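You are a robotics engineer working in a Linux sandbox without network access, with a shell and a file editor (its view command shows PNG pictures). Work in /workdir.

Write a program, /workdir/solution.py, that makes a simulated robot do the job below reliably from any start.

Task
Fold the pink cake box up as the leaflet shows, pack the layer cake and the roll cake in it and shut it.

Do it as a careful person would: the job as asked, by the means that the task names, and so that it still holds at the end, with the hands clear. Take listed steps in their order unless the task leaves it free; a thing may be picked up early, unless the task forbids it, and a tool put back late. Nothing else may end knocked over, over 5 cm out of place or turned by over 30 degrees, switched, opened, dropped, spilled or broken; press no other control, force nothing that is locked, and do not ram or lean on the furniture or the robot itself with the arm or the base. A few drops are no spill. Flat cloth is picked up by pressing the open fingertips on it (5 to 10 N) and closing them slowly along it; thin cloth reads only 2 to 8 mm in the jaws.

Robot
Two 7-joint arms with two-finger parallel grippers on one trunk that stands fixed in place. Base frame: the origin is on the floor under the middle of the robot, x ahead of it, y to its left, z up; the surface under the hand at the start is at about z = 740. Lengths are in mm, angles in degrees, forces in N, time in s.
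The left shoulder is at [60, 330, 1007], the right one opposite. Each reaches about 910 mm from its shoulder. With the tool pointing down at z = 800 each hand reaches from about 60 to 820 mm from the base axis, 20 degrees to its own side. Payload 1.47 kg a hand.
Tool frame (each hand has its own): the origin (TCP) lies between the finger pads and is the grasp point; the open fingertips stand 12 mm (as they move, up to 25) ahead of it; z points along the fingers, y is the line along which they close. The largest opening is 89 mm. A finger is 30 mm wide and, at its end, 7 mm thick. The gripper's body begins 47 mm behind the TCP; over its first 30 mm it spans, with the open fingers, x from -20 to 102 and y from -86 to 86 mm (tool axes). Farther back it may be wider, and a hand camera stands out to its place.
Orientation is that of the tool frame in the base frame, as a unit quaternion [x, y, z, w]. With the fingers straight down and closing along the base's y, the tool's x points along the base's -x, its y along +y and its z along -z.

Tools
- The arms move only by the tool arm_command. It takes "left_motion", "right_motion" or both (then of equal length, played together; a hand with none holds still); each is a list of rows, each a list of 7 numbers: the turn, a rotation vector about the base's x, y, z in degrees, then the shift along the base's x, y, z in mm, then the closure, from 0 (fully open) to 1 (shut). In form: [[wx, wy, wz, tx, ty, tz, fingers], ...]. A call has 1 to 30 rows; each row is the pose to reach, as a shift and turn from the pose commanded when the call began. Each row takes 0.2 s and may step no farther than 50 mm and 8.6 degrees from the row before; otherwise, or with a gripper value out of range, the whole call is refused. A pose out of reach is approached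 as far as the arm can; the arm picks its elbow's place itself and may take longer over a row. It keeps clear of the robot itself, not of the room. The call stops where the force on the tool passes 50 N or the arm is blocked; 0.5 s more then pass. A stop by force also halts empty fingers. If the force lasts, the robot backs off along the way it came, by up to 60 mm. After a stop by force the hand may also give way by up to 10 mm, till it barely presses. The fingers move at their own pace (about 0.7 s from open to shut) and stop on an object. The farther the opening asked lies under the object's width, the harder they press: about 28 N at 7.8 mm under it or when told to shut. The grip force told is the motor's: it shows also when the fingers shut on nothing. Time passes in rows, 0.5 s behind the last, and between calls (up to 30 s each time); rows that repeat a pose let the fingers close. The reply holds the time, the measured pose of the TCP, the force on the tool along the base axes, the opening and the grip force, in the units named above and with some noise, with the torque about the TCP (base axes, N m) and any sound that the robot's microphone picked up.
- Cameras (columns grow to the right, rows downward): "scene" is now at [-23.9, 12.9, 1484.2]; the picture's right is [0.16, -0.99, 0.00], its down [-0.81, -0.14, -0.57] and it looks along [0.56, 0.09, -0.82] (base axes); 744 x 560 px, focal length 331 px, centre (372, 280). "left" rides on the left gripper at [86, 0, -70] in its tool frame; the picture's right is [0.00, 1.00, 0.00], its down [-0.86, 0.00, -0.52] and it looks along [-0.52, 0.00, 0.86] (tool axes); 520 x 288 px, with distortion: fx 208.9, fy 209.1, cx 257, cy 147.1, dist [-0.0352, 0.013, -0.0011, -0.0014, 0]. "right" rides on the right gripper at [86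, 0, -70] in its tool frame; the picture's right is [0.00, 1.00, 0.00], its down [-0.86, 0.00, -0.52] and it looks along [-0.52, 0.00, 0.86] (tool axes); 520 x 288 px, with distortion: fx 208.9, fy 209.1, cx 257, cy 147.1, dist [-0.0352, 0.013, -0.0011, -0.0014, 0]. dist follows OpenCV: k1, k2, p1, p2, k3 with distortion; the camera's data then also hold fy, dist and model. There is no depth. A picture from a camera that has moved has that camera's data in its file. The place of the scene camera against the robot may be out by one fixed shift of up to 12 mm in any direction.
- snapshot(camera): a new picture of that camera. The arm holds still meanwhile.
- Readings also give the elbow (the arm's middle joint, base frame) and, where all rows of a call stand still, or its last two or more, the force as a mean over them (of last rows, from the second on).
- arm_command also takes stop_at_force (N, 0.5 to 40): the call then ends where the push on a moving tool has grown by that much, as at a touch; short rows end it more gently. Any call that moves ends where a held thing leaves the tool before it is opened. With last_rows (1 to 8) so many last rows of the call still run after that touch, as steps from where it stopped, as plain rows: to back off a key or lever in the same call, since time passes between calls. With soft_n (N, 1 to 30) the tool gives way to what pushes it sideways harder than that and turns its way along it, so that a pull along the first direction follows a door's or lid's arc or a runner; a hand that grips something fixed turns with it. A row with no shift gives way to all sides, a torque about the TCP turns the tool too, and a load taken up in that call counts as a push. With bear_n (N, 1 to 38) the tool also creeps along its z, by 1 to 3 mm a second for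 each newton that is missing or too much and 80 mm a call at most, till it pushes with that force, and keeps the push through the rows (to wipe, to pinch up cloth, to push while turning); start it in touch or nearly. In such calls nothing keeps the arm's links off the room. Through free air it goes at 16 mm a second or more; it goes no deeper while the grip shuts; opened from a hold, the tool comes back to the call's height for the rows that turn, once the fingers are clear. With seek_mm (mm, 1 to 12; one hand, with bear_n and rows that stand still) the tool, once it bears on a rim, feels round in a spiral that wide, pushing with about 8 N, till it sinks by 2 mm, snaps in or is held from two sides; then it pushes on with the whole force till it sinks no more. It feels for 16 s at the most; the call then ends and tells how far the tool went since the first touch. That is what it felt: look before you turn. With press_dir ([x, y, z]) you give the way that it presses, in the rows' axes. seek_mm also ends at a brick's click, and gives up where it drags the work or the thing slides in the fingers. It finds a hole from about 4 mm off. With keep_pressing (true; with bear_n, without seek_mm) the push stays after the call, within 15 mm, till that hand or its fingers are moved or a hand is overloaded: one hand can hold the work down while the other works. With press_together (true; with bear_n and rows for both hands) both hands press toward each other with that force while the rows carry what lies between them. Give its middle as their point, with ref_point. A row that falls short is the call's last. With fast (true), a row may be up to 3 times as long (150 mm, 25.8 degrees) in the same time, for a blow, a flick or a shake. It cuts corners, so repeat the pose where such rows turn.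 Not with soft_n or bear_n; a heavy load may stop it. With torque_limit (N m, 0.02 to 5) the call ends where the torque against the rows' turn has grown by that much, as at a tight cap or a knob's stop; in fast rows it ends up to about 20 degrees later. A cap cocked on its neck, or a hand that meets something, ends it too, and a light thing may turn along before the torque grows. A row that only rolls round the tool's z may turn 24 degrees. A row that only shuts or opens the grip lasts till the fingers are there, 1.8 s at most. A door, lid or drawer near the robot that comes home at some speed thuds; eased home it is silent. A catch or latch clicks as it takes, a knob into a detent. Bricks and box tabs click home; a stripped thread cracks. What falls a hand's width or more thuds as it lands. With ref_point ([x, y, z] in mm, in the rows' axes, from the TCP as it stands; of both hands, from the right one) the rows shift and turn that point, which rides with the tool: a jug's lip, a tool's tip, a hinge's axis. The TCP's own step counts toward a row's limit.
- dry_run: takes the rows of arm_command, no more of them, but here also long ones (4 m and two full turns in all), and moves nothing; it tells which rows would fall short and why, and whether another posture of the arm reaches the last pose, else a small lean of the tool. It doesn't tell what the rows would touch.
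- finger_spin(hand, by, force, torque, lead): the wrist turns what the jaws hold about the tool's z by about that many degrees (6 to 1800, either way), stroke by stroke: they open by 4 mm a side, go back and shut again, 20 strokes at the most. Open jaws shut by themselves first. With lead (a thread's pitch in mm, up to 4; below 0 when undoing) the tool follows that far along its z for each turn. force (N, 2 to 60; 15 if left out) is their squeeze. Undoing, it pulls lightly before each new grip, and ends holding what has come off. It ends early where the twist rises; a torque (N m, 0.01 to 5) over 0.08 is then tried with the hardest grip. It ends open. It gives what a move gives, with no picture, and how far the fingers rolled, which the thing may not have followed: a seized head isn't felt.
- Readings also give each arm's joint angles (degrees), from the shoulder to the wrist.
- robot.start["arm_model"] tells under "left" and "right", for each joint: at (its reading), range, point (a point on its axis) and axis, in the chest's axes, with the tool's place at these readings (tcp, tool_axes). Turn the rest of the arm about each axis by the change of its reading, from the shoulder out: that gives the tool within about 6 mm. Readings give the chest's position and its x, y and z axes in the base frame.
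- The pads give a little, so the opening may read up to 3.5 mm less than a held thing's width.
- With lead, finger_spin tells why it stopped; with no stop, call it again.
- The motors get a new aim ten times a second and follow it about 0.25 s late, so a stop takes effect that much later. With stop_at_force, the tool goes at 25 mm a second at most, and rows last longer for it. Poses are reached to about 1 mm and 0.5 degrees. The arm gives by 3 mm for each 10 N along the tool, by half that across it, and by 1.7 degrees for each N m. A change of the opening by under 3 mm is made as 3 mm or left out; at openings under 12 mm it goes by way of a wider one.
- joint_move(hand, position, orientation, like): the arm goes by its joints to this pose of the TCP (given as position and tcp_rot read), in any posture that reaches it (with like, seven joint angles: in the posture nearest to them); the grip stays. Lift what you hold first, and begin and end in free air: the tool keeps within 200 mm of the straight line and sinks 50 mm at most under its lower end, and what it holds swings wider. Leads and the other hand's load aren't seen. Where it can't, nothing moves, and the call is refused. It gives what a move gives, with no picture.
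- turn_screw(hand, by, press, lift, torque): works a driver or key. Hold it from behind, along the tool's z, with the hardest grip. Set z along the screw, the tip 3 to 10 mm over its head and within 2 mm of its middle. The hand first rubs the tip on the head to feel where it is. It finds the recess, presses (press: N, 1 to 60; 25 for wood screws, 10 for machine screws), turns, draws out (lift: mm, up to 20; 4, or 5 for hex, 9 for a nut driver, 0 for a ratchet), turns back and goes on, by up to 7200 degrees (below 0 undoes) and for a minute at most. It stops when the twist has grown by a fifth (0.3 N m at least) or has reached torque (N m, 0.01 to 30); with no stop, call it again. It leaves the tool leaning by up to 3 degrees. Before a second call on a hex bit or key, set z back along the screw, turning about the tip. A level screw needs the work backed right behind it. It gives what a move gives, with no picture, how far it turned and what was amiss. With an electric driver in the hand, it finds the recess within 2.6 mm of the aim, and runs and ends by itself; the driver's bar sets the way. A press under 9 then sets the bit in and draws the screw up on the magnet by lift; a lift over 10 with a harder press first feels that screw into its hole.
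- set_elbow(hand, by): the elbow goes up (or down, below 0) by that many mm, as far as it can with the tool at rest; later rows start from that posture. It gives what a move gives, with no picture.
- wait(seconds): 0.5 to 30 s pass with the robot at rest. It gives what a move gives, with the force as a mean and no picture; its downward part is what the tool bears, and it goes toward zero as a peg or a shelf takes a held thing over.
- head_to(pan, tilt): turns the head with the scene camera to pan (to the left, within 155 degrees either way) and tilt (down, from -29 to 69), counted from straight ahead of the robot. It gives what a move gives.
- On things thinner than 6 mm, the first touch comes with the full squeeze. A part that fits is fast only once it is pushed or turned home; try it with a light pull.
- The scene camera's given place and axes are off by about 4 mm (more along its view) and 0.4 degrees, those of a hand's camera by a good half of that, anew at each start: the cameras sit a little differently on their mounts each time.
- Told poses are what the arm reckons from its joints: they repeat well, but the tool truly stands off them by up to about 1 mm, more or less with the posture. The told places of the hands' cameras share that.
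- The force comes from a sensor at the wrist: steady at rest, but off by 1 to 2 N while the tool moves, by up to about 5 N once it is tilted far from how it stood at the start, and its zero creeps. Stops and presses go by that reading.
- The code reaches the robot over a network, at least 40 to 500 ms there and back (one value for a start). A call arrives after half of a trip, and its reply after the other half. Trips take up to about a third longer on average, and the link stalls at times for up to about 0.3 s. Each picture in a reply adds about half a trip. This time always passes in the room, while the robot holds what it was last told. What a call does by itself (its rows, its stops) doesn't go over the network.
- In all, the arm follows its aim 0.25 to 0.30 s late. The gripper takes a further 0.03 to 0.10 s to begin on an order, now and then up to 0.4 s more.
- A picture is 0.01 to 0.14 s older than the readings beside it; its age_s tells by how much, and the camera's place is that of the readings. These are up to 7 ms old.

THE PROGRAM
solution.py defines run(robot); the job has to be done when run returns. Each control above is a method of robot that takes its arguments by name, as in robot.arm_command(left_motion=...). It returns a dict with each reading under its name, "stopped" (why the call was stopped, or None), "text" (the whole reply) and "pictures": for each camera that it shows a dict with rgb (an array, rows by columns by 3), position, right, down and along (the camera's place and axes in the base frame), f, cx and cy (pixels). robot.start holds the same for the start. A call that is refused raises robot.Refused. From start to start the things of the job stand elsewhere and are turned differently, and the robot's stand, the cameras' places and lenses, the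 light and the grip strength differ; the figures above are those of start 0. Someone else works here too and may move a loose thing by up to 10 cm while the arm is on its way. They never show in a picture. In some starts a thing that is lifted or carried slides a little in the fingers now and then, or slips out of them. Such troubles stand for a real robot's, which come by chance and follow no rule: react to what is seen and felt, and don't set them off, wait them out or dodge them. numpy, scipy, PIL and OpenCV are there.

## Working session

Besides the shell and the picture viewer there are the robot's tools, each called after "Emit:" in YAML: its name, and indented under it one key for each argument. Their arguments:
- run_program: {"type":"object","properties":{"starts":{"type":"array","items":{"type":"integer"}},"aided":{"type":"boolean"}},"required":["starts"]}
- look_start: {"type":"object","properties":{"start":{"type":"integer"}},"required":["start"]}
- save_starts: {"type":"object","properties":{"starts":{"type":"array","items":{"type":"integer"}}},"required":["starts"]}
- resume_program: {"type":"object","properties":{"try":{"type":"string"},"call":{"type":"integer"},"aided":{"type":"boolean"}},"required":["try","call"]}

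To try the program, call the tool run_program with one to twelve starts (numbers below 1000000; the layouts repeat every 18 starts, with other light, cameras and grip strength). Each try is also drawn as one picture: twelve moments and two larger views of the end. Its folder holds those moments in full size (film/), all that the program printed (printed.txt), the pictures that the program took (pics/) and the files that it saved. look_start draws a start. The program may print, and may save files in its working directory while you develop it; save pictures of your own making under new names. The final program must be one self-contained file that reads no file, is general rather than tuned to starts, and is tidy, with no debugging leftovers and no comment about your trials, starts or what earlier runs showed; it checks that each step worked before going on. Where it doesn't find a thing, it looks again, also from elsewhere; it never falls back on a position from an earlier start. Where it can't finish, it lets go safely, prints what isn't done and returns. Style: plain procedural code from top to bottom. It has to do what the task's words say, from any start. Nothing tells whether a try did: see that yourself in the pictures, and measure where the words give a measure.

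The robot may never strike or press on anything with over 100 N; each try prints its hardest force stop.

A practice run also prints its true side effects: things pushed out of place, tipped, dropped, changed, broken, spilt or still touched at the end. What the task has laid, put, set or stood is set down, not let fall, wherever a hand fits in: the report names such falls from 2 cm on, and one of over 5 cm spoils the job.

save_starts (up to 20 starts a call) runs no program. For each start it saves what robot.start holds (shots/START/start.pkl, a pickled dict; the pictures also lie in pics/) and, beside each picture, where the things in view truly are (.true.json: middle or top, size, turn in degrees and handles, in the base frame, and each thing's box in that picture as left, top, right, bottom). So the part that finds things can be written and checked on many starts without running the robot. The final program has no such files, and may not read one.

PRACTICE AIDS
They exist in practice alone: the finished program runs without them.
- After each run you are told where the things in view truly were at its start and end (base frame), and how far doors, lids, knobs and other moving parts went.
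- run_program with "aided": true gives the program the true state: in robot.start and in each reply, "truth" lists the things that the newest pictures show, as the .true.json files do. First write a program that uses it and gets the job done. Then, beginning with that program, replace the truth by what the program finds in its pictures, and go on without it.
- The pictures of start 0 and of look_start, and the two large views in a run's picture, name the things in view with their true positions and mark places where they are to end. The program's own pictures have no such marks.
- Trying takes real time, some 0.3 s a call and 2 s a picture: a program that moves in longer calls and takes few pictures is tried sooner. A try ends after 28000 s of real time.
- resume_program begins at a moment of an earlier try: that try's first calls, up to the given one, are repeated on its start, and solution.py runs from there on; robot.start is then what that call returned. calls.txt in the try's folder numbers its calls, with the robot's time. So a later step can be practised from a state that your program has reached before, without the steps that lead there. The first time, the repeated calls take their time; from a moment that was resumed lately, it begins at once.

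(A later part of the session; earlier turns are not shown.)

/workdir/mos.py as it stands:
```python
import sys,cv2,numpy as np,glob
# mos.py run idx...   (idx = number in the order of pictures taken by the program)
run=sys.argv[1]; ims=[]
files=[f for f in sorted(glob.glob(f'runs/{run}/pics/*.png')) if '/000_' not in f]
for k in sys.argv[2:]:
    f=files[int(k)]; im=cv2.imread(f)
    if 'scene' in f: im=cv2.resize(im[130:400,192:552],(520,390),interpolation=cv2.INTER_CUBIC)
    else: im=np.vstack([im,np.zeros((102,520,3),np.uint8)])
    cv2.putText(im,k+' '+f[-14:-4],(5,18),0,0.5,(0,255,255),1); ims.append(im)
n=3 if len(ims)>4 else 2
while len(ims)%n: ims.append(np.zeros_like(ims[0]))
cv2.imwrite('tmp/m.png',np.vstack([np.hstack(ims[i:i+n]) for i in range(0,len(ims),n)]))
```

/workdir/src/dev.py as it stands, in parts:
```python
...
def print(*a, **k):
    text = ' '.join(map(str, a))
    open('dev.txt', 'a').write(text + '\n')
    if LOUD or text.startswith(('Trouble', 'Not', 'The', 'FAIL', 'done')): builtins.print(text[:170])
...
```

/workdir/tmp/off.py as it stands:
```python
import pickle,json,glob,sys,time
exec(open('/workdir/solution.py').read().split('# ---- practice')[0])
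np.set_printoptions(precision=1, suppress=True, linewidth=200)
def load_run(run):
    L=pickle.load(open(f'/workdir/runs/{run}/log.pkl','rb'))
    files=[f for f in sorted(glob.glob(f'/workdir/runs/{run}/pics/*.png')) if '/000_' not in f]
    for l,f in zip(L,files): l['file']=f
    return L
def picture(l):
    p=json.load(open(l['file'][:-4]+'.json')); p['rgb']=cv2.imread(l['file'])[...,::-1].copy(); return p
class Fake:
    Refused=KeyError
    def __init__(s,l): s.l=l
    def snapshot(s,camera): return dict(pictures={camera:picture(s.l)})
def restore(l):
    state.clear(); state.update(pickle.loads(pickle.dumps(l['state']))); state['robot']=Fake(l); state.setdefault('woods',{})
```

Emit:
run_program:
  starts: [201,204,205,207,211,212,198,200,210,209,213,206]
  aided: true

```text
start 201: the program ran to its end; ended at 934 s after 336 calls; force stops 0; side effects: none; picture: runs/135_start201/film.png
truly, at the start (base frame, mm): pink cake box middle [489.0, 102.0, 741.0], turned -55.0 degrees; layer cake middle [676.0, 382.0, 770.0], turned -82.0 degrees; pink cake box inside top [493.0, 104.0, 742.0], turned -55.0 degrees; roll cake middle [633.0, -283.0, 769.0], turned -146.0 degrees
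truly, at the end (base frame, mm): pink cake box right outer wall middle [472.0, -94.0, 770.0], turned to 89.5 degrees (shut 90.0, open 0.0); pink cake box left outer wall middle [480.0, 98.0, 770.0], turned to 89.5 degrees (shut 90.0, open 0.0)
truly, parts that move: pink cake box left inner wall turns from 90 (shut) to 0 (open) degrees: -0 at the start, -0 to 106.1 on the way, 89.2 at the end; pink cake box left wall top turns from 90 (shut) to 0 (open) degrees: -0 at the start, -0.1 to 102.3 on the way, 90.1 at the end; pink cake box left outer wall turns from 90 (shut) to 0 (open) degrees: 0 at the start, -0.8 to 90.5 on the way, 89.5 at the end; pink cake box left back ear turns from 90 (shut) to 0 (open) degrees: 0 at the start, -1.1 to 163.7 on the way, 89.6 at the end; pink cake box left front ear turns from 90 (shut) to 0 (open) degrees: 0 at the start, -14 to 166 on the way, 89.6 at the end; pink cake box left lid wing turns from 90 (shut) to 0 (open) degrees: 0.1 at the start, 0.1 to 163.4 on the way, 97.6 at the end; pink cake box back wall turns from 90 (shut) to 0 (open) degrees: 0 at the start, -1.7 to 91.3 on the way, 91.1 at the end; pink cake box front wall turns from 90 (shut) to 0 (open) degrees: -0 at the start, -0 to 144.7 on the way, 89.3 at the end
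The box is folded, packed and shut.
done layer [38.9  2.4  0. ] roll  [-23.    0.2   1. ]

start 204: the program ran to its end; ended at 828 s after 311 calls; force stops 0; side effects: none; picture: runs/135_start204/film.png
truly, at the start (base frame, mm): pink cake box middle [547.0, 90.0, 741.0], turned -106.0 degrees; layer cake middle [638.0, 435.0, 769.0], turned -50.0 degrees; pink cake box inside top [550.0, 88.0, 742.0], turned -106.0 degrees; roll cake middle [618.0, -220.0, 769.0], turned -93.0 degrees; pink cake box left front ear middle [493.0, 232.0, 741.0], turned to -0.0 degrees (shut 90.0, open 0.0); pink cake box front wall middle [458.0, 115.0, 741.0], turned to 0.0 degrees (shut 90.0, open 0.0); pink cake box left outer wall middle [581.0, 210.0, 741.0], turned to 0.0 degrees (shut 90.0, open 0.0); pink cake box left wall top middle [590.0, 240.0, 741.0], turned to 0.0 degrees (shut 90.0, open 0.0); pink cake box left inner wall middle [598.0, 269.0, 741.0], turned to 0.0 degrees (shut 90.0, open 0.0); pink cake box right front ear middle [425.0, -2.0, 741.0], turned to -0.0 degrees (shut 90.0, open 0.0); pink cake box left back ear middle [668.0, 181.0, 741.0], turned to 0.0 degrees (shut 90.0, open 0.0); pink cake box back wall middle [635.0, 64.0, 741.0], turned to -0.0 degrees (shut 90.0, open 0.0); pink cake box right outer wall middle [512.0, -31.0, 741.0], turned to 0.0 degrees (shut 90.0, open 0.0); bread plate middle [520.0, -950.0, 795.0], turned 0.0 degrees; black work board middle [638.0, 435.0, 746.0], turned -50.0 degrees; pink cake box right wall top middle [503.0, -61.0, 741.0], turned to 0.0 degrees (shut 90.0, open 0.0)
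truly, at the end (base frame, mm): pink cake box left wall top middle [466.0, 151.0, 799.0], turned to 90.6 degrees (shut 90.0, open 0.0); pink cake box left outer wall middle [466.0, 153.0, 770.0], turned to 89.5 degrees (shut 90.0, open 0.0)
truly, parts that move: pink cake box left front ear turns from 90 (shut) to 0 (open) degrees: -0 at the start, -13.2 to 165.8 on the way, 89.6 at the end; pink cake box front wall turns from 90 (shut) to 0 (open) degrees: 0 at the start, 0 to 144.3 on the way, 89.4 at the end; pink cake box left outer wall turns from 90 (shut) to 0 (open) degrees: 0 at the start, 0 to 90.5 on the way, 89.5 at the end; pink cake box left wall top turns from 90 (shut) to 0 (open) degrees: 0 at the start, -0.1 to 103.2 on the way, 90.6 at the end; pink cake box left inner wall turns from 90 (shut) to 0 (open) degrees: 0 at the start, -0.1 to 104.9 on the way, 88.7 at the end; pink cake box right front ear turns from 90 (shut) to 0 (open) degrees: -0 at the start, -13.2 to 166.3 on the way, 89.6 at the end; pink cake box left back ear turns from 90 (shut) to 0 (open) degrees: 0 at the start, -1.2 to 163.6 on the way, 89.6 at the end; pink cake box back wall turns from 90 (shut) to 0 (open) degrees: -0 at the start, -1.7 to 91.3 on the way, 90.9 at the end
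The box is folded, packed and shut.
done layer [ 39. -13.  -1.] roll  [-23.  -4.  -2.]

start 205: the program ran to its end; ended at 822 s after 330 calls; force stops 0; side effects: none; picture: runs/135_start205/film.png
truly, at the start (base frame, mm): pink cake box middle [517.0, -22.0, 741.0], turned -125.0 degrees; layer cake middle [707.0, 318.0, 769.0], turned -7.0 degrees; pink cake box inside top [521.0, -24.0, 742.0], turned -125.0 degrees; roll cake middle [695.0, -264.0, 771.0], turned -152.0 degrees
truly, at the end (base frame, mm): pink cake box right outer wall middle [462.0, -99.0, 770.0], turned to 89.5 degrees (shut 90.0, open 0.0); pink cake box left outer wall middle [477.0, 92.0, 770.0], turned to 89.5 degrees (shut 90.0, open 0.0)
truly, parts that move: pink cake box right inner wall turns from 90 (shut) to 0 (open) degrees: -0 at the start, -0 to 107.3 on the way, 90.3 at the end; pink cake box right wall top turns from 90 (shut) to 0 (open) degrees: -0 at the start, -0.2 to 103.5 on the way, 89 at the end; pink cake box right back ear turns from 90 (shut) to 0 (open) degrees: 0 at the start, -1.8 to 165.3 on the way, 89.6 at the end; pink cake box right outer wall turns from 90 (shut) to 0 (open) degrees: 0.1 at the start, -0 to 90.5 on the way, 89.5 at the end; pink cake box back wall turns from 90 (shut) to 0 (open) degrees: 0 at the start, -1.7 to 91.3 on the way, 91.1 at the end; pink cake box left outer wall turns from 90 (shut) to 0 (open) degrees: -0 at the start, -0.1 to 90.5 on the way, 89.5 at the end; pink cake box front wall turns from 90 (shut) to 0 (open) degrees: 0 at the start, 0 to 143.1 on the way, 89.3 at the end; pink cake box left back ear turns from 90 (shut) to 0 (open) degrees: -0 at the start, -1.3 to 162.8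 on the way, 89.6 at the end
The box is folded, packed and shut.
done layer [41.   1.9 -1. ] roll  [-19.3   3.7  -1. ]

start 207: the program ran to its end; ended at 738 s after 306 calls; force stops 0; side effects: none; picture: runs/135_start207/film.png
truly, at the start (base frame, mm): pink cake box middle [377.0, 116.0, 741.0], turned -81.0 degrees; layer cake middle [523.0, 374.0, 769.0], turned 102.0 degrees; pink cake box inside top [381.0, 117.0, 742.0], turned -81.0 degrees; roll cake middle [607.0, -270.0, 769.0], turned 150.0 degrees; pink cake box left back ear middle [448.0, 250.0, 741.0], turned to 0.0 degrees (shut 90.0, open 0.0); pink cake box left inner wall middle [348.0, 301.0, 741.0], turned to 0.0 degrees (shut 90.0, open 0.0); pink cake box left wall top middle [353.0, 270.0, 741.0], turned to 0.0 degrees (shut 90.0, open 0.0); pink cake box left outer wall middle [358.0, 239.0, 741.0], turned to 0.0 degrees (shut 90.0, open 0.0); black work board middle [523.0, 374.0, 746.0], turned 102.0 degrees; pink cake box left lid wing middle [544.0, 253.0, 741.0], turned to 0.0 degrees (shut 90.0, open 0.0); pink cake box right inner wall middle [407.0, -69.0, 741.0], turned to 0.0 degrees (shut 90.0, open 0.0); pink cake box right wall top middle [402.0, -38.0, 741.0], turned to 0.0 degrees (shut 90.0, open 0.0); pink cake box right outer wall middle [397.0, -8.0, 741.0], turned to 0.0 degrees (shut 90.0, open 0.0); pink cake box right front ear middle [306.0, -18.0, 741.0], turned to -0.0 degrees (shut 90.0, open 0.0); pink cake box back wall middle [469.0, 130.0, 741.0], turned to -0.0 degrees (shut 90.0, open 0.0); pink cake box left front ear middle [268.0, 222.0, 741.0], turned to -0.0 degrees (shut 90.0, open 0.0)
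truly, at the end (base frame, mm): pink cake box left outer wall middle [435.0, 108.0, 770.0], turned to 89.5 degrees (shut 90.0, open 0.0); pink cake box right outer wall middle [437.0, -84.0, 770.0], turned to 89.5 degrees (shut 90.0, open 0.0)
truly, parts that move: pink cake box left back ear turns from 90 (shut) to 0 (open) degrees: 0 at the start, -1.2 to 159.6 on the way, 89.6 at the end; pink cake box left inner wall turns from 90 (shut) to 0 (open) degrees: 0 at the start, 0 to 105.4 on the way, 90.4 at the end; pink cake box left wall top turns from 90 (shut) to 0 (open) degrees: 0 at the start, -0.1 to 103.6 on the way, 88.9 at the end; pink cake box left outer wall turns from 90 (shut) to 0 (open) degrees: 0 at the start, -0.8 to 90.5 on the way, 89.5 at the end; pink cake box left lid wing turns from 90 (shut) to 0 (open) degrees: 0 at the start, 0 to 163.6 on the way, 97.6 at the end; pink cake box right inner wall turns from 90 (shut) to 0 (open) degrees: 0 at the start, 0 to 104.9 on the way, 91.1 at the end; pink cake box right wall top turns from 90 (shut) to 0 (open) degrees: 0 at the start, -0.2 to 103.8 on the way, 88.2 at the end; pink cake box right outer wall turns from 90 (shut) to 0 (open) degrees: 0 at the start, 0 to 90.5 on the way, 89.5 at the end
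The box is folded, packed and shut.
done layer [39.  3. -1.] roll  [-23.   3.  -1.]

start 211: the program ran to its end; ended at 884 s after 360 calls; force stops 0; side effects: none; picture: runs/135_start211/film.png
truly, at the start (base frame, mm): pink cake box middle [447.0, -61.0, 741.0], turned -110.0 degrees; layer cake middle [680.0, 242.0, 769.0], turned -165.0 degrees; pink cake box inside top [451.0, -63.0, 742.0], turned -110.0 degrees; roll cake middle [637.0, -284.0, 771.0], turned 15.0 degrees; pink cake box right outer wall middle [404.0, -179.0, 741.0], turned to -0.0 degrees (shut 90.0, open 0.0); pink cake box right wall top middle [394.0, -208.0, 741.0], turned to 0.0 degrees (shut 90.0, open 0.0); pink cake box right inner wall middle [383.0, -237.0, 741.0], turned to 0.0 degrees (shut 90.0, open 0.0); pink cake box right back ear middle [491.0, -207.0, 741.0], turned to -0.0 degrees (shut 90.0, open 0.0); pink cake box right front ear middle [320.0, -144.0, 741.0], turned to -0.0 degrees (shut 90.0, open 0.0); pink cake box back wall middle [534.0, -93.0, 741.0], turned to 0.0 degrees (shut 90.0, open 0.0); pink cake box right lid wing middle [585.0, -228.0, 741.0], turned to -0.1 degrees (shut 90.0, open 0.0); pink cake box front wall middle [360.0, -30.0, 741.0], turned to 0.0 degrees (shut 90.0, open 0.0); pink cake box lid middle [620.0, -124.0, 741.0], turned to -0.0 degrees (shut 90.0, open 0.0); red work board middle [637.0, -284.0, 747.0], turned 14.0 degrees; pink cake box left outer wall middle [490.0, 56.0, 741.0], turned to 0.1 degrees (shut 90.0, open 0.0); pink cake box left back ear middle [574.0, 22.0, 741.0], turned to -0.0 degrees (shut 90.0, open 0.0)
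truly, at the end (base frame, mm): pink cake box left outer wall middle [448.0, 99.0, 770.0], turned to 89.5 degrees (shut 90.0, open 0.0); pink cake box right outer wall middle [441.0, -93.0, 770.0], turned to 89.5 degrees (shut 90.0, open 0.0)
truly, parts that move: pink cake box right outer wall turns from 90 (shut) to 0 (open) degrees: -0 at the start, -0 to 90.4 on the way, 89.5 at the end; pink cake box right wall top turns from 90 (shut) to 0 (open) degrees: 0 at the start, -0.2 to 103.5 on the way, 88.5 at the end; pink cake box right inner wall turns from 90 (shut) to 0 (open) degrees: 0 at the start, 0 to 106.3 on the way, 90.7 at the end; pink cake box right back ear turns from 90 (shut) to 0 (open) degrees: -0 at the start, -2.5 to 162.3 on the way, 89.6 at the end; pink cake box right front ear turns from 90 (shut) to 0 (open) degrees: -0 at the start, -13.7 to 164.7 on the way, 89.6 at the end; pink cake box back wall turns from 90 (shut) to 0 (open) degrees: 0 at the start, -1.6 to 91.3 on the way, 91 at the end; pink cake box right lid wing turns from 90 (shut) to 0 (open) degrees: -0.1 at the start, -0.1 to 163.7 on the way, 97.7 at the end; pink cake box front wall turns from 90 (shut) to 0 (open) degrees: 0 at the start, 0 to 144.5 on the way, 89.4 at the end
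The box is folded, packed and shut.
done layer [39.9  2.4  0. ] roll  [-21.    0.3   0. ]

start 212: the program ran to its end; ended at 746 s after 304 calls; force stops 0; side effects: none; picture: runs/135_start212/film.png
truly, at the start (base frame, mm): pink cake box middle [516.0, -43.0, 741.0], turned -80.0 degrees; layer cake middle [698.0, 249.0, 769.0], turned 117.0 degrees; pink cake box inside top [520.0, -43.0, 742.0], turned -80.0 degrees; roll cake middle [633.0, -381.0, 769.0], turned -122.0 degrees; pink cake box right inner wall middle [548.0, -228.0, 741.0], turned to 0.0 degrees (shut 90.0, open 0.0); pink cake box right wall top middle [543.0, -197.0, 741.0], turned to 0.0 degrees (shut 90.0, open 0.0); red work board middle [633.0, -381.0, 746.0], turned -122.0 degrees; pink cake box right outer wall middle [537.0, -167.0, 741.0], turned to 0.0 degrees (shut 90.0, open 0.0); pink cake box right back ear middle [626.0, -147.0, 741.0], turned to 0.0 degrees (shut 90.0, open 0.0); pink cake box right front ear middle [447.0, -179.0, 741.0], turned to -0.0 degrees (shut 90.0, open 0.0); pink cake box right lid wing middle [718.0, -119.0, 741.0], turned to 0.0 degrees (shut 90.0, open 0.0); pink cake box back wall middle [607.0, -27.0, 741.0], turned to -0.0 degrees (shut 90.0, open 0.0); pink cake box lid middle [697.0, -12.0, 741.0], turned to 0.0 degrees (shut 90.0, open 0.0); pink cake box front wall middle [425.0, -59.0, 741.0], turned to 0.0 degrees (shut 90.0, open 0.0); pink cake box tuck flap middle [784.0, 4.0, 741.0], turned to -0.0 degrees (shut 90.0, open 0.0); cake box leaflet middle [945.0, -40.0, 873.0], turned -79.0 degrees
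truly, at the end (base frame, mm): pink cake box left outer wall middle [458.0, 99.0, 770.0], turned to 89.5 degrees (shut 90.0, open 0.0); pink cake box right outer wall middle [455.0, -93.0, 770.0], turned to 89.5 degrees (shut 90.0, open 0.0)
truly, parts that move: pink cake box right inner wall turns from 90 (shut) to 0 (open) degrees: 0 at the start, 0 to 105.1 on the way, 91.1 at the end; pink cake box right wall top turns from 90 (shut) to 0 (open) degrees: 0 at the start, -0.2 to 103.6 on the way, 88.2 at the end; pink cake box right outer wall turns from 90 (shut) to 0 (open) degrees: 0 at the start, 0 to 90.5 on the way, 89.5 at the end; pink cake box right back ear turns from 90 (shut) to 0 (open) degrees: 0 at the start, -2.6 to 164.6 on the way, 89.6 at the end; pink cake box right front ear turns from 90 (shut) to 0 (open) degrees: -0 at the start, -14.1 to 163.1 on the way, 89.6 at the end; pink cake box right lid wing turns from 90 (shut) to 0 (open) degrees: 0 at the start, 0 to 164.9 on the way, 98.4 at the end; pink cake box back wall turns from 90 (shut) to 0 (open) degrees: -0 at the start, -1.7 to 91.3 on the way, 90.8 at the end; pink cake box lid turns from 90 (shut) to 0 (open) degrees: 0 at the start, -4.7 to 91.1 on the way, 91.1 at the end
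The box is folded, packed and shut.
done layer [36.9  3.6  2. ] roll  [-24.1   7.6  -1. ]

start 198: the program ran to its end; ended at 761 s after 307 calls; force stops 0; side effects: none; picture: runs/135_start198/film.png
truly, at the start (base frame, mm): pink cake box middle [434.0, 80.0, 741.0], turned -120.0 degrees; layer cake middle [655.0, 398.0, 769.0], turned -51.0 degrees; pink cake box inside top [438.0, 78.0, 742.0], turned -120.0 degrees; roll cake middle [618.0, -226.0, 769.0], turned 132.0 degrees; pink cake box right lid wing middle [541.0, -108.0, 741.0], turned to 0.0 degrees (shut 90.0, open 0.0); pink cake box right back ear middle [452.0, -71.0, 741.0], turned to 0.0 degrees (shut 90.0, open 0.0); pink cake box lid middle [593.0, -12.0, 741.0], turned to 0.0 degrees (shut 90.0, open 0.0); pink cake box back wall middle [514.0, 34.0, 741.0], turned to -0.0 degrees (shut 90.0, open 0.0); pink cake box right outer wall middle [372.0, -28.0, 741.0], turned to 0.0 degrees (shut 90.0, open 0.0); red work board middle [618.0, -226.0, 746.0], turned 132.0 degrees; pink cake box right wall top middle [356.0, -55.0, 741.0], turned to 0.0 degrees (shut 90.0, open 0.0); pink cake box tuck flap middle [670.0, -56.0, 741.0], turned to -0.0 degrees (shut 90.0, open 0.0); pink cake box right inner wall middle [341.0, -82.0, 741.0], turned to 0.0 degrees (shut 90.0, open 0.0); pink cake box left lid wing middle [650.0, 82.0, 741.0], turned to 0.0 degrees (shut 90.0, open 0.0); pink cake box right front ear middle [295.0, 20.0, 741.0], turned to -0.0 degrees (shut 90.0, open 0.0); pink cake box left back ear middle [574.0, 140.0, 741.0], turned to 0.0 degrees (shut 90.0, open 0.0)
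truly, at the end (base frame, mm): pink cake box left wall top middle [432.0, 148.0, 799.0], turned to 91.1 degrees (shut 90.0, open 0.0); pink cake box left outer wall middle [432.0, 151.0, 770.0], turned to 89.5 degrees (shut 90.0, open 0.0)
truly, parts that move: pink cake box right lid wing turns from 90 (shut) to 0 (open) degrees: 0 at the start, 0 to 162.8 on the way, 97.1 at the end; pink cake box right back ear turns from 90 (shut) to 0 (open) degrees: 0 at the start, -2.5 to 165.8 on the way, 89.6 at the end; pink cake box lid turns from 90 (shut) to 0 (open) degrees: 0 at the start, -5.1 to 90.9 on the way, 90.9 at the end; pink cake box back wall turns from 90 (shut) to 0 (open) degrees: -0 at the start, -1.7 to 91.3 on the way, 91 at the end; pink cake box right outer wall turns from 90 (shut) to 0 (open) degrees: 0 at the start, -0.1 to 90.4 on the way, 89.5 at the end; pink cake box right wall top turns from 90 (shut) to 0 (open) degrees: 0 at the start, -0.2 to 103.9 on the way, 88.2 at the end; pink cake box tuck flap turns from 90 (shut) to 0 (open) degrees: -0 at the start, -0 to 113 on the way, 88.7 at the end; pink cake box right inner wall turns from 90 (shut) to 0 (open) degrees: 0 at the start, 0 to 105.4 on the way, 91.1 at the end
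The box is folded, packed and shut.
done layer [36.7 -9.3  1. ] roll  [-24.1  -1.2   0. ]

start 200: the program ran to its end; ended at 866 s after 322 calls; force stops 0; side effects: none; picture: runs/135_start200/film.png
truly, at the start (base frame, mm): pink cake box middle [411.0, 98.0, 741.0], turned -60.0 degrees; layer cake middle [604.0, 328.0, 771.0], turned 33.0 degrees; pink cake box inside top [414.0, 100.0, 742.0], turned -60.0 degrees; roll cake middle [608.0, -270.0, 769.0], turned -143.0 degrees; pink cake box left back ear middle [428.0, 249.0, 741.0], turned to 0.0 degrees (shut 90.0, open 0.0); pink cake box left lid wing middle [516.0, 287.0, 741.0], turned to -0.0 degrees (shut 90.0, open 0.0); pink cake box left outer wall middle [348.0, 206.0, 741.0], turned to 0.0 degrees (shut 90.0, open 0.0); pink cake box left wall top middle [332.0, 233.0, 741.0], turned to 0.0 degrees (shut 90.0, open 0.0); pink cake box back wall middle [491.0, 145.0, 741.0], turned to 0.0 degrees (shut 90.0, open 0.0); pink cake box left inner wall middle [316.0, 259.0, 741.0], turned to 0.0 degrees (shut 90.0, open 0.0); pink cake box lid middle [570.0, 191.0, 741.0], turned to -0.1 degrees (shut 90.0, open 0.0); black work board middle [604.0, 328.0, 748.0], turned 33.0 degrees; pink cake box tuck flap middle [646.0, 236.0, 741.0], turned to -0.1 degrees (shut 90.0, open 0.0); pink cake box left front ear middle [271.0, 157.0, 741.0], turned to 0.0 degrees (shut 90.0, open 0.0); pink cake box right lid wing middle [627.0, 98.0, 741.0], turned to 0.0 degrees (shut 90.0, open 0.0); pink cake box front wall middle [332.0, 51.0, 741.0], turned to 0.0 degrees (shut 90.0, open 0.0)
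truly, at the end (base frame, mm): pink cake box left outer wall middle [439.0, 97.0, 770.0], turned to 89.5 degrees (shut 90.0, open 0.0); pink cake box right outer wall middle [439.0, -95.0, 770.0], turned to 89.5 degrees (shut 90.0, open 0.0)
truly, parts that move: pink cake box left back ear turns from 90 (shut) to 0 (open) degrees: 0 at the start, -1.2 to 160.6 on the way, 89.6 at the end; pink cake box left lid wing turns from 90 (shut) to 0 (open) degrees: -0 at the start, -0 to 161.6 on the way, 96.3 at the end; pink cake box left outer wall turns from 90 (shut) to 0 (open) degrees: 0 at the start, -0.8 to 90.5 on the way, 89.5 at the end; pink cake box left wall top turns from 90 (shut) to 0 (open) degrees: 0 at the start, -0.1 to 103.2 on the way, 87.9 at the end; pink cake box back wall turns from 90 (shut) to 0 (open) degrees: 0 at the start, -1.7 to 91.3 on the way, 90.9 at the end; pink cake box left inner wall turns from 90 (shut) to 0 (open) degrees: 0 at the start, 0 to 105.8 on the way, 91.4 at the end; pink cake box lid turns from 90 (shut) to 0 (open) degrees: -0.1 at the start, -5.5 to 91 on the way, 91 at the end; pink cake box tuck flap turns from 90 (shut) to 0 (open) degrees: -0.1 at the start, -0.7 to 117.1 on the way, 88.5 at the end
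The box is folded, packed and shut.
done layer [40. -1.  1.] roll  [-21.   1.   1.]

start 210: the program ran to its end; ended at 883 s after 358 calls; force stops 0; side effects: none; picture: runs/135_start210/film.png
truly, at the start (base frame, mm): pink cake box middle [494.0, 118.0, 741.0], turned -109.0 degrees; layer cake middle [633.0, 423.0, 769.0], turned -23.0 degrees; pink cake box inside top [498.0, 117.0, 742.0], turned -109.0 degrees; roll cake middle [572.0, -272.0, 769.0], turned -15.0 degrees; pink cake box right inner wall middle [434.0, -59.0, 741.0], turned to 0.0 degrees (shut 90.0, open 0.0); pink cake box right wall top middle [444.0, -30.0, 741.0], turned to 0.0 degrees (shut 90.0, open 0.0); pink cake box left inner wall middle [554.0, 295.0, 741.0], turned to 0.0 degrees (shut 90.0, open 0.0); pink cake box left front ear middle [446.0, 262.0, 741.0], turned to -0.0 degrees (shut 90.0, open 0.0); pink cake box left wall top middle [544.0, 266.0, 741.0], turned to 0.0 degrees (shut 90.0, open 0.0); pink cake box right outer wall middle [454.0, 0.0, 741.0], turned to 0.0 degrees (shut 90.0, open 0.0); pink cake box left outer wall middle [534.0, 237.0, 741.0], turned to 0.0 degrees (shut 90.0, open 0.0); pink cake box right back ear middle [542.0, -26.0, 741.0], turned to 0.0 degrees (shut 90.0, open 0.0); black work board middle [633.0, 423.0, 746.0], turned -23.0 degrees; pink cake box right front ear middle [369.0, 32.0, 741.0], turned to -0.0 degrees (shut 90.0, open 0.0); red work board middle [572.0, -272.0, 746.0], turned -15.0 degrees; pink cake box left back ear middle [619.0, 204.0, 741.0], turned to 0.0 degrees (shut 90.0, open 0.0)
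truly, at the end (base frame, mm): pink cake box right outer wall middle [453.0, -98.0, 770.0], turned to 89.5 degrees (shut 90.0, open 0.0); pink cake box left outer wall middle [464.0, 94.0, 770.0], turned to 89.5 degrees (shut 90.0, open 0.0)
truly, parts that move: pink cake box right inner wall turns from 90 (shut) to 0 (open) degrees: 0 at the start, 0 to 106.7 on the way, 90.7 at the end; pink cake box right wall top turns from 90 (shut) to 0 (open) degrees: 0 at the start, -0.2 to 103.7 on the way, 88.6 at the end; pink cake box left inner wall turns from 90 (shut) to 0 (open) degrees: 0 at the start, 0 to 106.6 on the way, 89.9 at the end; pink cake box left front ear turns from 90 (shut) to 0 (open) degrees: -0 at the start, -14 to 162.9 on the way, 89.6 at the end; pink cake box left wall top turns from 90 (shut) to 0 (open) degrees: 0 at the start, -0.1 to 100.9 on the way, 89.3 at the end; pink cake box right outer wall turns from 90 (shut) to 0 (open) degrees: 0 at the start, -0.2 to 90.5 on the way, 89.5 at the end; pink cake box left outer wall turns from 90 (shut) to 0 (open) degrees: 0 at the start, -0.6 to 90.5 on the way, 89.5 at the end; pink cake box right back ear turns from 90 (shut) to 0 (open) degrees: 0 at the start, -2.7 to 165.6 on the way, 89.6 at the end
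The box is folded, packed and shut.
done layer [34.2 -4.8  1. ] roll  [-23.2   6.2  -1. ]

start 209: the program ran to its end; ended at 776 s after 312 calls; force stops 0; side effects: none; picture: runs/135_start209/film.png
truly, at the start (base frame, mm): pink cake box middle [448.0, -61.0, 741.0], turned -58.0 degrees; layer cake middle [550.0, 293.0, 769.0], turned 99.0 degrees; pink cake box inside top [451.0, -59.0, 742.0], turned -58.0 degrees; roll cake middle [561.0, -373.0, 769.0], turned 14.0 degrees; pink cake box left back ear middle [461.0, 91.0, 741.0], turned to 0.0 degrees (shut 90.0, open 0.0); pink cake box left wall top middle [365.0, 72.0, 741.0], turned to 0.0 degrees (shut 90.0, open 0.0); pink cake box left inner wall middle [349.0, 98.0, 741.0], turned to 0.0 degrees (shut 90.0, open 0.0); pink cake box left lid wing middle [548.0, 131.0, 741.0], turned to 0.0 degrees (shut 90.0, open 0.0); pink cake box left outer wall middle [382.0, 45.0, 741.0], turned to 0.0 degrees (shut 90.0, open 0.0); pink cake box back wall middle [526.0, -12.0, 741.0], turned to -0.0 degrees (shut 90.0, open 0.0); black work board middle [550.0, 293.0, 746.0], turned 99.0 degrees; pink cake box lid middle [604.0, 37.0, 741.0], turned to 0.0 degrees (shut 90.0, open 0.0); pink cake box right front ear middle [435.0, -212.0, 741.0], turned to -0.0 degrees (shut 90.0, open 0.0); pink cake box left front ear middle [306.0, -6.0, 741.0], turned to -0.0 degrees (shut 90.0, open 0.0); pink cake box right outer wall middle [514.0, -167.0, 741.0], turned to 0.0 degrees (shut 90.0, open 0.0); pink cake box front wall middle [369.0, -109.0, 741.0], turned to 0.0 degrees (shut 90.0, open 0.0)
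truly, at the end (base frame, mm): pink cake box right outer wall middle [441.0, -98.0, 770.0], turned to 89.5 degrees (shut 90.0, open 0.0); pink cake box left outer wall middle [444.0, 94.0, 770.0], turned to 89.5 degrees (shut 90.0, open 0.0)
truly, parts that move: pink cake box left back ear turns from 90 (shut) to 0 (open) degrees: 0 at the start, -1.2 to 164.6 on the way, 89.6 at the end; pink cake box left wall top turns from 90 (shut) to 0 (open) degrees: 0 at the start, -0.1 to 103.4 on the way, 88.3 at the end; pink cake box left inner wall turns from 90 (shut) to 0 (open) degrees: 0 at the start, -0.1 to 105.6 on the way, 91 at the end; pink cake box left lid wing turns from 90 (shut) to 0 (open) degrees: 0 at the start, 0 to 165.3 on the way, 98.6 at the end; pink cake box left outer wall turns from 90 (shut) to 0 (open) degrees: 0 at the start, -0.7 to 90.5 on the way, 89.5 at the end; pink cake box back wall turns from 90 (shut) to 0 (open) degrees: -0 at the start, -1.7 to 91.3 on the way, 91.1 at the end; pink cake box lid turns from 90 (shut) to 0 (open) degrees: 0 at the start, -4.7 to 90.9 on the way, 90.9 at the end; pink cake box right front ear turns from 90 (shut) to 0 (open) degrees: -0 at the start, -14.2 to 163.9 on the way, 89.6 at the end
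The box is folded, packed and shut.
done layer [37.8  9.7  1. ] roll  [-24.    1.6   0. ]

start 213: the program ran to its end; ended at 775 s after 305 calls; force stops 0; side effects: none; picture: runs/135_start213/film.png
truly, at the start (base frame, mm): pink cake box middle [395.0, -30.0, 741.0], turned -79.0 degrees; layer cake middle [528.0, 333.0, 769.0], turned 39.0 degrees; pink cake box inside top [399.0, -29.0, 742.0], turned -79.0 degrees; roll cake middle [599.0, -320.0, 769.0], turned 43.0 degrees; pink cake box left back ear middle [460.0, 108.0, 741.0], turned to 0.0 degrees (shut 90.0, open 0.0); pink cake box left inner wall middle [358.0, 154.0, 741.0], turned to 0.0 degrees (shut 90.0, open 0.0); pink cake box left wall top middle [364.0, 123.0, 741.0], turned to 0.0 degrees (shut 90.0, open 0.0); pink cake box left outer wall middle [370.0, 93.0, 741.0], turned to 0.0 degrees (shut 90.0, open 0.0); pink cake box left lid wing middle [556.0, 114.0, 741.0], turned to 0.0 degrees (shut 90.0, open 0.0); pink cake box left front ear middle [282.0, 72.0, 741.0], turned to -0.0 degrees (shut 90.0, open 0.0); pink cake box back wall middle [486.0, -11.0, 741.0], turned to -0.0 degrees (shut 90.0, open 0.0); black work board middle [528.0, 333.0, 746.0], turned 39.0 degrees; pink cake box lid middle [575.0, 7.0, 741.0], turned to 0.0 degrees (shut 90.0, open 0.0); pink cake box front wall middle [304.0, -48.0, 741.0], turned to 0.0 degrees (shut 90.0, open 0.0); pink cake box tuck flap middle [662.0, 24.0, 741.0], turned to -0.0 degrees (shut 90.0, open 0.0); pink cake box right back ear middle [508.0, -131.0, 741.0], turned to 0.0 degrees (shut 90.0, open 0.0)
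truly, at the end (base frame, mm): pink cake box right outer wall middle [438.0, -96.0, 770.0], turned to 89.5 degrees (shut 90.0, open 0.0); pink cake box left outer wall middle [447.0, 96.0, 770.0], turned to 89.5 degrees (shut 90.0, open 0.0)
truly, parts that move: pink cake box left back ear turns from 90 (shut) to 0 (open) degrees: 0 at the start, -1.2 to 164.1 on the way, 89.6 at the end; pink cake box left inner wall turns from 90 (shut) to 0 (open) degrees: 0 at the start, 0 to 107.1 on the way, 91.3 at the end; pink cake box left wall top turns from 90 (shut) to 0 (open) degrees: 0 at the start, -0.1 to 103.5 on the way, 88 at the end; pink cake box left outer wall turns from 90 (shut) to 0 (open) degrees: 0 at the start, 0 to 90.5 on the way, 89.5 at the end; pink cake box left lid wing turns from 90 (shut) to 0 (open) degrees: 0 at the start, 0 to 164.1 on the way, 97.9 at the end; pink cake box left front ear turns from 90 (shut) to 0 (open) degrees: -0 at the start, -13.6 to 164.8 on the way, 89.6 at the end; pink cake box back wall turns from 90 (shut) to 0 (open) degrees: -0 at the start, -1.7 to 91.3 on the way, 91 at the end; pink cake box lid turns from 90 (shut) to 0 (open) degrees: 0 at the start, -4.8 to 91 on the way, 91 at the end
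The box is folded, packed and shut.
done layer [38.3 -4.   0. ] roll  [-21.1   1.9   0. ]

start 206: the program ran to its end; ended at 843 s after 315 calls; force stops 0; side effects: none; picture: runs/135_start206/film.png
truly, at the start (base frame, mm): pink cake box middle [504.0, -22.0, 741.0], turned -111.0 degrees; layer cake middle [657.0, 383.0, 769.0], turned -27.0 degrees; pink cake box inside top [507.0, -23.0, 742.0], turned -111.0 degrees; roll cake middle [612.0, -313.0, 769.0], turned -51.0 degrees; pink cake box right inner wall middle [437.0, -197.0, 741.0], turned to 0.0 degrees (shut 90.0, open 0.0); pink cake box right wall top middle [448.0, -168.0, 741.0], turned to 0.0 degrees (shut 90.0, open 0.0); pink cake box right back ear middle [546.0, -168.0, 741.0], turned to 0.0 degrees (shut 90.0, open 0.0); pink cake box right outer wall middle [459.0, -139.0, 741.0], turned to 0.0 degrees (shut 90.0, open 0.0); red work board middle [612.0, -313.0, 746.0], turned -51.0 degrees; pink cake box right lid wing middle [639.0, -190.0, 741.0], turned to 0.0 degrees (shut 90.0, open 0.0); pink cake box right front ear middle [375.0, -104.0, 741.0], turned to -0.0 degrees (shut 90.0, open 0.0); pink cake box left front ear middle [461.0, 124.0, 741.0], turned to -0.0 degrees (shut 90.0, open 0.0); pink cake box back wall middle [590.0, -55.0, 741.0], turned to -0.0 degrees (shut 90.0, open 0.0); pink cake box left inner wall middle [570.0, 153.0, 741.0], turned to 0.0 degrees (shut 90.0, open 0.0); pink cake box left wall top middle [559.0, 124.0, 741.0], turned to 0.0 degrees (shut 90.0, open 0.0); pink cake box lid middle [676.0, -87.0, 741.0], turned to 0.0 degrees (shut 90.0, open 0.0)
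truly, at the end (base frame, mm): pink cake box left outer wall middle [435.0, 97.0, 770.0], turned to 89.5 degrees (shut 90.0, open 0.0); pink cake box right outer wall middle [431.0, -95.0, 770.0], turned to 89.5 degrees (shut 90.0, open 0.0)
truly, parts that move: pink cake box right inner wall turns from 90 (shut) to 0 (open) degrees: 0 at the start, 0 to 109.1 on the way, 90.9 at the end; pink cake box right wall top turns from 90 (shut) to 0 (open) degrees: 0 at the start, -0.2 to 103.6 on the way, 88.4 at the end; pink cake box right back ear turns from 90 (shut) to 0 (open) degrees: 0 at the start, -2.8 to 162.3 on the way, 89.6 at the end; pink cake box right outer wall turns from 90 (shut) to 0 (open) degrees: 0 at the start, 0 to 90.5 on the way, 89.5 at the end; pink cake box right lid wing turns from 90 (shut) to 0 (open) degrees: 0 at the start, 0 to 165.8 on the way, 99.1 at the end; pink cake box right front ear turns from 90 (shut) to 0 (open) degrees: -0 at the start, -14.1 to 165.5 on the way, 89.6 at the end; pink cake box left front ear turns from 90 (shut) to 0 (open) degrees: -0 at the start, -14.1 to 168.1 on the way, 89.6 at the end; pink cake box back wall turns from 90 (shut) to 0 (open) degrees: -0 at the start, -1.6 to 91.3 on the way, 91 at the end
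The box is folded, packed and shut.
done layer [36.2 -4.7  3. ] roll  [-24.1   3.2   1. ]
```

```bash
cd /workdir; for d in runs/135_start*; do echo "== $d: $(grep -c 'left the tool' $d/dev.txt) wavers; $(grep 'side view' $d/dev.txt | cut -c14-45 | tr '\n' ';')"; grep -h "Trouble\|short\]\|firm False\|force on the\|could not" $d/dev.txt | cut -c1-200; grep -h "^ *[0-9]* [a-z]" $d/dev.txt | awk '{k=$2" "$3" "$4" "$5; sub(/\[.*/,"",k); c[k]++} END{for(k in c) if(c[k]>1 && k!~/move the box|find/) printf "   repeats: %s x%d\n",k,c[k]}'; grep -h "^ *grip " $d/dev.txt | tr -s ' ' | tr '\n' ';'; echo; done
```

```text
== runs/135_start198: 0 wavers;  lid 91.5 True true 90.9 None 89;
   repeats:  x3
   repeats: shut the lid  x2
   repeats: roll  x7
   repeats: layer  x8
   repeats: right  x9
   repeats: left  x11
   repeats: ear by hand 92 x2
 grip 6.0 at 34.3/32.6 tips 17.1 (shut 22); grip 1.5 at 38.1/37.6 tips 22.7 (shut 23);
== runs/135_start200: 0 wavers;  lid 93.2 True true 91.0 None 89;
   repeats:  x3
   repeats: shut the lid  x2
   repeats: roll  x7
   repeats: layer  x9
   repeats: right  x8
   repeats: left  x13
   repeats: ear by hand 92 x2
 grip 5.8 at 34.3/32.6 tips 17.1 (shut 23); grip 1.3 at 37.9/37.6 tips 21.5 (shut 23);
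== runs/135_start201: 0 wavers;  lid 90.7 True true 90.8 None 89;
   repeats:  x3
   repeats: shut the lid  x2
   repeats: roll  x7
   repeats: layer  x10
   repeats: right  x5
   repeats: left  x13
   repeats: push the layer cak x2
   repeats: ear by hand 92 x2
 grip 6.0 at 34.4/32.6 tips 17.6 (shut 14); grip 1.9 at 37.6/37.6 tips 22.2 (shut 19);
== runs/135_start204: 0 wavers;  lid 91.1 True true 91.0 None 89;
   repeats:  x3
   repeats: drag the blank to x2
   repeats: shut the lid  x2
   repeats: right  x6
   repeats: roll  x7
   repeats: layer  x8
   repeats: left  x10
   repeats: ear by hand 92 x2
 grip 6.0 at 34.4/32.6 tips 17.6 (shut 20); grip 1.8 at 38.0/37.6 tips 22.5 (shut 18);
== runs/135_start205: 0 wavers;  lid 91.5 True true 90.8 None 89;
   repeats:  x3
   repeats: drag the blank to x2
   repeats: shut the lid  x2
   repeats: right  x15
   repeats: roll  x8
   repeats: layer  x8
   repeats: left  x12
   repeats: ear by hand 92 x2
 grip 5.1 at 34.8/32.6 tips 17.0 (shut 22); grip 1.6 at 38.0/37.6 tips 22.0 (shut 21);
== runs/135_start206: 0 wavers;  lid 92.0 True true 90.9 None 89;
   repeats:  x3
   repeats: drag the blank to x2
   repeats: shut the lid  x2
   repeats: right  x6
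   repeats: roll  x7
   repeats: layer  x8
   repeats: left  x11
   repeats: ear by hand 92 x2
 grip 6.5 at 33.9/32.6 tips 18.0 (shut 21); grip 1.5 at 38.1/37.6 tips 21.9 (shut 18);
== runs/135_start207: 1 wavers;  lid 90.1 True true 90.8 None 89;
   repeats:  x3
   repeats: shut the lid  x2
   repeats: roll  x7
   repeats: layer  x8
   repeats: right  x7
   repeats: left  x12
   repeats: ear by hand 92 x2
 grip 6.1 at 34.5/32.6 tips 16.7 (shut 18); grip 2.1 at 38.0/37.6 tips 22.3 (shut 23);
== runs/135_start209: 0 wavers;  lid 91.1 True true 90.9 None 89;
   repeats:  x3
   repeats: drag the blank to x2
   repeats: shut the lid  x2
   repeats: right  x12
   repeats: roll  x7
   repeats: layer  x8
   repeats: left  x12
   repeats: ear by hand 92 x2
 grip 6.0 at 33.5/32.6 tips 16.8 (shut 19); grip 1.6 at 38.0/37.6 tips 22.1 (shut 20);
== runs/135_start210: 5 wavers;  lid 105.4 True true 90.9 None 8;
   repeats:  x3
   repeats: drag the blank to x2
   repeats: shut the lid  x2
   repeats: roll  x7
   repeats: layer  x9
   repeats: right  x8
   repeats: left  x13
   repeats: push the layer cak x2
   repeats: ear by hand 92 x2
 grip 6.0 at 34.3/32.6 tips 17.5 (shut 21); grip 1.7 at 36.0/35.6 tips 21.9 (shut 18);
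== runs/135_start211: 1 wavers;  lid 89.6 True true 90.9 None 89;
   repeats:  x3
   repeats: shut the lid  x2
   repeats: pack the roll cake x2
   repeats: right  x10
   repeats: roll  x14
   repeats: layer  x8
   repeats: left  x12
   repeats: ear by hand 92 x2
 grip 7.0 at 34.4/32.6 tips 17.5 (shut 20); grip 1.1 at 38.0/37.6 tips 22.8 (shut 19); grip 2.0 at 38.0/37.6 tips 10.3 (shut 15);
== runs/135_start212: 0 wavers;  lid 93.5 True true 91.1 None 89;
   repeats:  x3
   repeats: shut the lid  x2
   repeats: right  x4
   repeats: roll  x7
   repeats: layer  x8
   repeats: left  x6
   repeats: ear by hand 92 x2
 grip 6.0 at 34.8/32.6 tips 17.0 (shut 18); grip 0.9 at 38.1/37.6 tips 22.0 (shut 18);
== runs/135_start213: 0 wavers;  lid 87.8 True true 91.0 None 89;
   repeats:  x3
   repeats: shut the lid  x2
   repeats: right  x5
   repeats: roll  x7
   repeats: layer  x8
   repeats: left  x13
   repeats: ear by hand 92 x2
 grip 7.0 at 34.0/32.6 tips 17.1 (shut 19); grip 2.0 at 38.0/37.6 tips 21.8 (shut 22);
```

View /workdir/runs/135_start204/film.png

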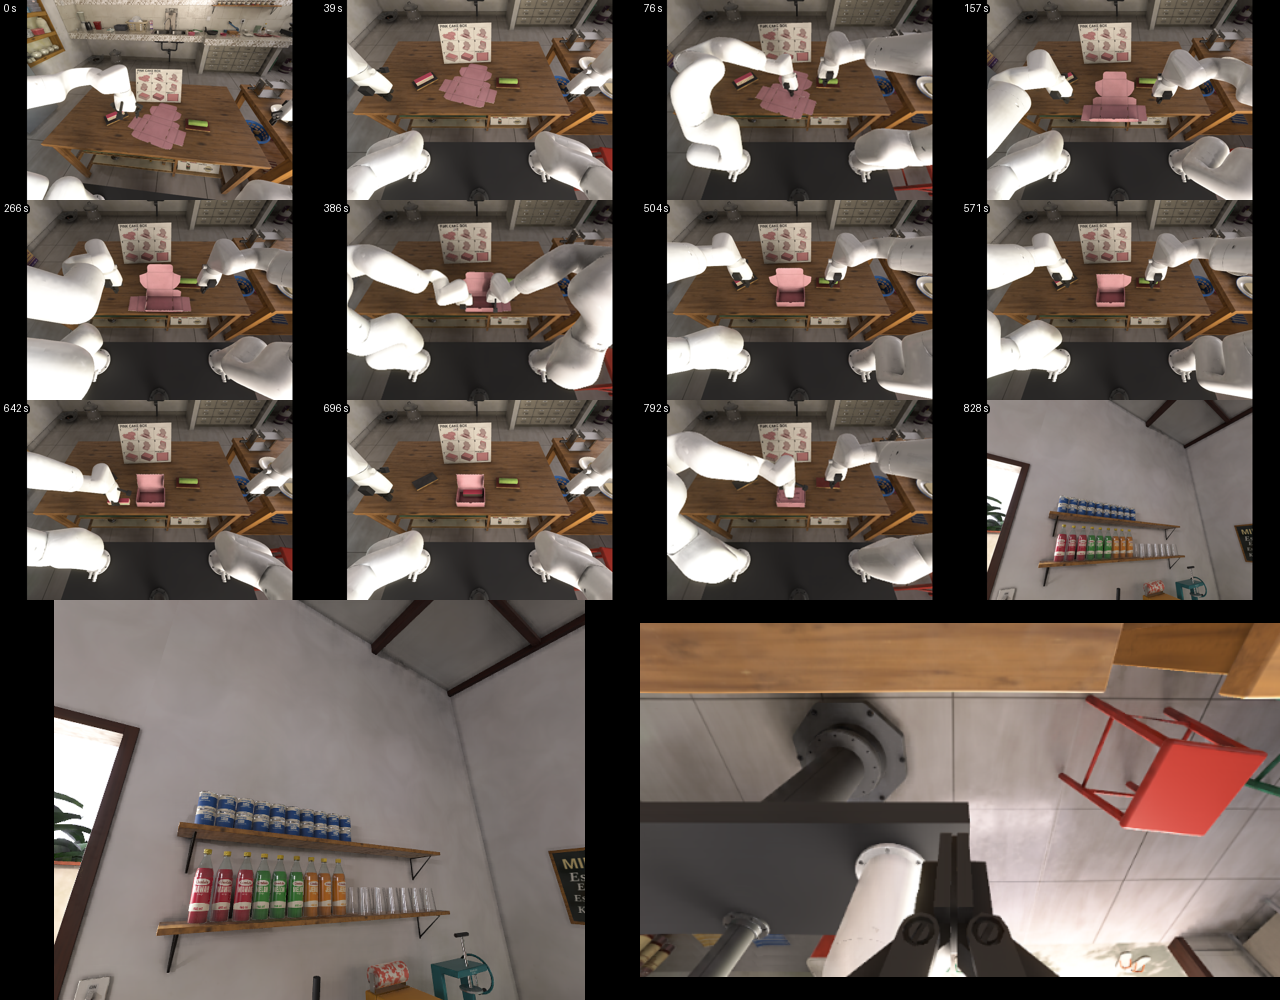

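```bash
cd /workdir && sed -n '/push the layer cak/,$p' runs/135_start211/dev.txt | cut -c1-170; for s in 201 210; do echo == $s;  sed -n '/pack the layer cak/,/pack the roll/p' runs/135_start$s/dev.txt | grep -v "F \|post" | cut -c1-170; done
```

```text
 694 push the layer cak [445.   1.  -2.] err [-1.2 -2.1  0.4] 
      scene layer [487.  -1. 742.  88.] err [ 1.6 -3.4  0.   0.2]
      scene roll  [ 638. -288.  752.   14.] err [-2.8 -2.4  0.  -1. ]
      right roll  [ 638. -288.  752.   14.] err [ 0.5 -0.2  1.7 -0.7]
      right roll  [ 638. -288.  752.   14.] err [ 0.1 -0.4  1.2 -0.6]
        F 1.8 at 38.0/37.6
      grip 1.1 at 38.0/37.6 tips 22.8 (shut 19)
      right roll  [ 638. -288.  752.   13.] err [ 0.  -1.1 -0.2  0.7]
        F 1.8 at 38.0/37.6
   [stop] pack the roll cake stopped in row 23 (right hand): the held thing left the tool; the commanded pose is now the measured one
        F 1.3 at 38.0/37.6
      right roll  [ 378. -218.  739.   88.] err [-0.4  2.1 43.1 -1. ]
        F 2.0 at 38.0/37.6
          post right [-33, -22, 42, 139, 17, 59, -2] off 44 
 754 pack the roll cake [445.   1.  -2.] err [-1.4 -2.5  0.4] 
      scene roll  [ 373. -200.  740.   91.] err None
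      scene roll  [ 373. -200.  740.   91.] err [-9.6  1.1 12.  -0.5]
      right roll  [ 373. -200.  740.   91.] err [-2.4  1.  10.3 -0.2]
      right roll  [ 373. -200.  740.   91.] err [-1.9  0.5  4.3 -0.5]
        F 2.1 at 38.0/37.6
      grip 2.0 at 38.0/37.6 tips 10.3 (shut 15)
      right roll  [ 372. -200.  740.   91.] err [-1.6 -1.7 -0.7 -0.7]
        F 1.8 at 38.0/37.6
      right roll  [ 379. -215.  783.   88.] err [-1.9 -2.7 -0.1  0.1]
        F 1.7 at 38.0/37.6
 807 pack the roll cake [445.   1.  -2.] err [-1.1 -2.1  0.2] 
      scene roll  [425.  -1. 741.  88.] err [ 6.4 -1.2  1.   2.1]
      tuck [-4. -0.  2.] front=90.7 lid=59.8 tuck=111.7 box[444.0, 3.0, 741.0] t0
      tuck [-1. -0.  0.] front=89.7 lid=83.5 tuck=95.5 box[444.0, 3.0, 741.0] t0
 866 shut the lid [445.   1.  -2.] err [-1.4 -0.1 -0.7] lid=91/85 tuck=nan/90 back=nan/87
 874 shut the lid [445.   1.  -2.] err [-1.4 -0.1 -0.7] 
   side view: lid 89.6 True true 90.9 None 89.4
The box is folded, packed and shut.
done layer [39.9  2.4  0. ] roll  [-21.    0.3   0. ]
== 201
 725 pack the layer cak [457.   2.   0.] err [-2.4 -1.4  0.1] 
      scene layer [444.   3. 742. -89.] err [ 0.6 -4.7  0.   0.6]
 755 push the layer cak [478.   0.  -2.] err [-3.1 -1.7  0.2] 
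      scene layer [495.   0. 742. -93.] err [1.9 2.1 0.  0.2]
 786 push the layer cak [478.   1.  -2.] err [-2.5 -1.9 -0.1] 
      scene layer [520.   0. 742. -92.] err [0.  1.1 0.  0.1]
      scene roll  [ 633. -283.  752. -146.] err [ 0.2 -0.1  0.   0.1]
      right roll  [ 633. -283.  752. -146.] err [ 2.5 -0.1  8.2  0.1]
      right roll  [ 633. -283.  752. -146.] err [2.1 0.  7.8 0.1]
      grip 1.9 at 37.6/37.6 tips 22.2 (shut 19)
      right roll  [ 633. -284.  752. -146.] err [ 1.6 -1.5 -0.8  0.3]
      right roll  [ 408. -216.  783.  -92.] err [ 0.2 -3.7 -0.4 -0.3]
 849 pack the roll cake [478.   1.  -2.] err [-2.5 -1.9 -0.1] 
== 210
 652 pack the layer cak [440.  -5.  -2.] err [-2.   2.2 -0.4] 
      scene layer [426.  -8. 742. -93.] err [ 0.   1.2  0.  -0.1]
 679 push the layer cak [460.  -5.  -3.] err [-2.7  2.  -0.8] 
      scene layer [478. -12. 742. -97.] err [-0.2 -3.8  0.  -0.4]
 705 push the layer cak [461.  -2.  -2.] err [-2.4  1.6 -0.4] 
      scene layer [500.  -8. 742. -90.] err [-1.6 -0.4  0.   0.4]
      scene roll  [ 572. -272.  752.  -15.] err [-3.2  4.5  0.  -0.5]
      right roll  [ 572. -272.  752.  -15.] err [ 1.5 -1.5  9.   0.7]
      right roll  [ 572. -272.  752.  -15.] err [ 1.2 -1.5  7.5  0.5]
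   [stop] pack the roll cake stopped in row 6 (right hand): the held thing left the tool; the commanded pose is now the measured one
```

```bash
cd /workdir && python3 - <<'E'
exec(open('/workdir/tmp/off.py').read())
L=load_run('135_start211')
print([(i,l['camera'],round(l['time'])) for i,l in enumerate(L) if l['task']=='pack the roll cake'])
E
python3 mos.py 135_start211 40 41 42 43 44 45
```

```text
[(36, 'scene', 700), (37, 'right', 703), (38, 'right', 705), (39, 'right', 719), (40, 'scene', 734), (41, 'right', 734), (42, 'scene', 755), (43, 'scene', 755), (44, 'scene', 760), (45, 'right', 764), (46, 'right', 766), (47, 'right', 780), (48, 'scene', 787), (49, 'right', 787), (50, 'scene', 808), (51, 'scene', 808)]
```

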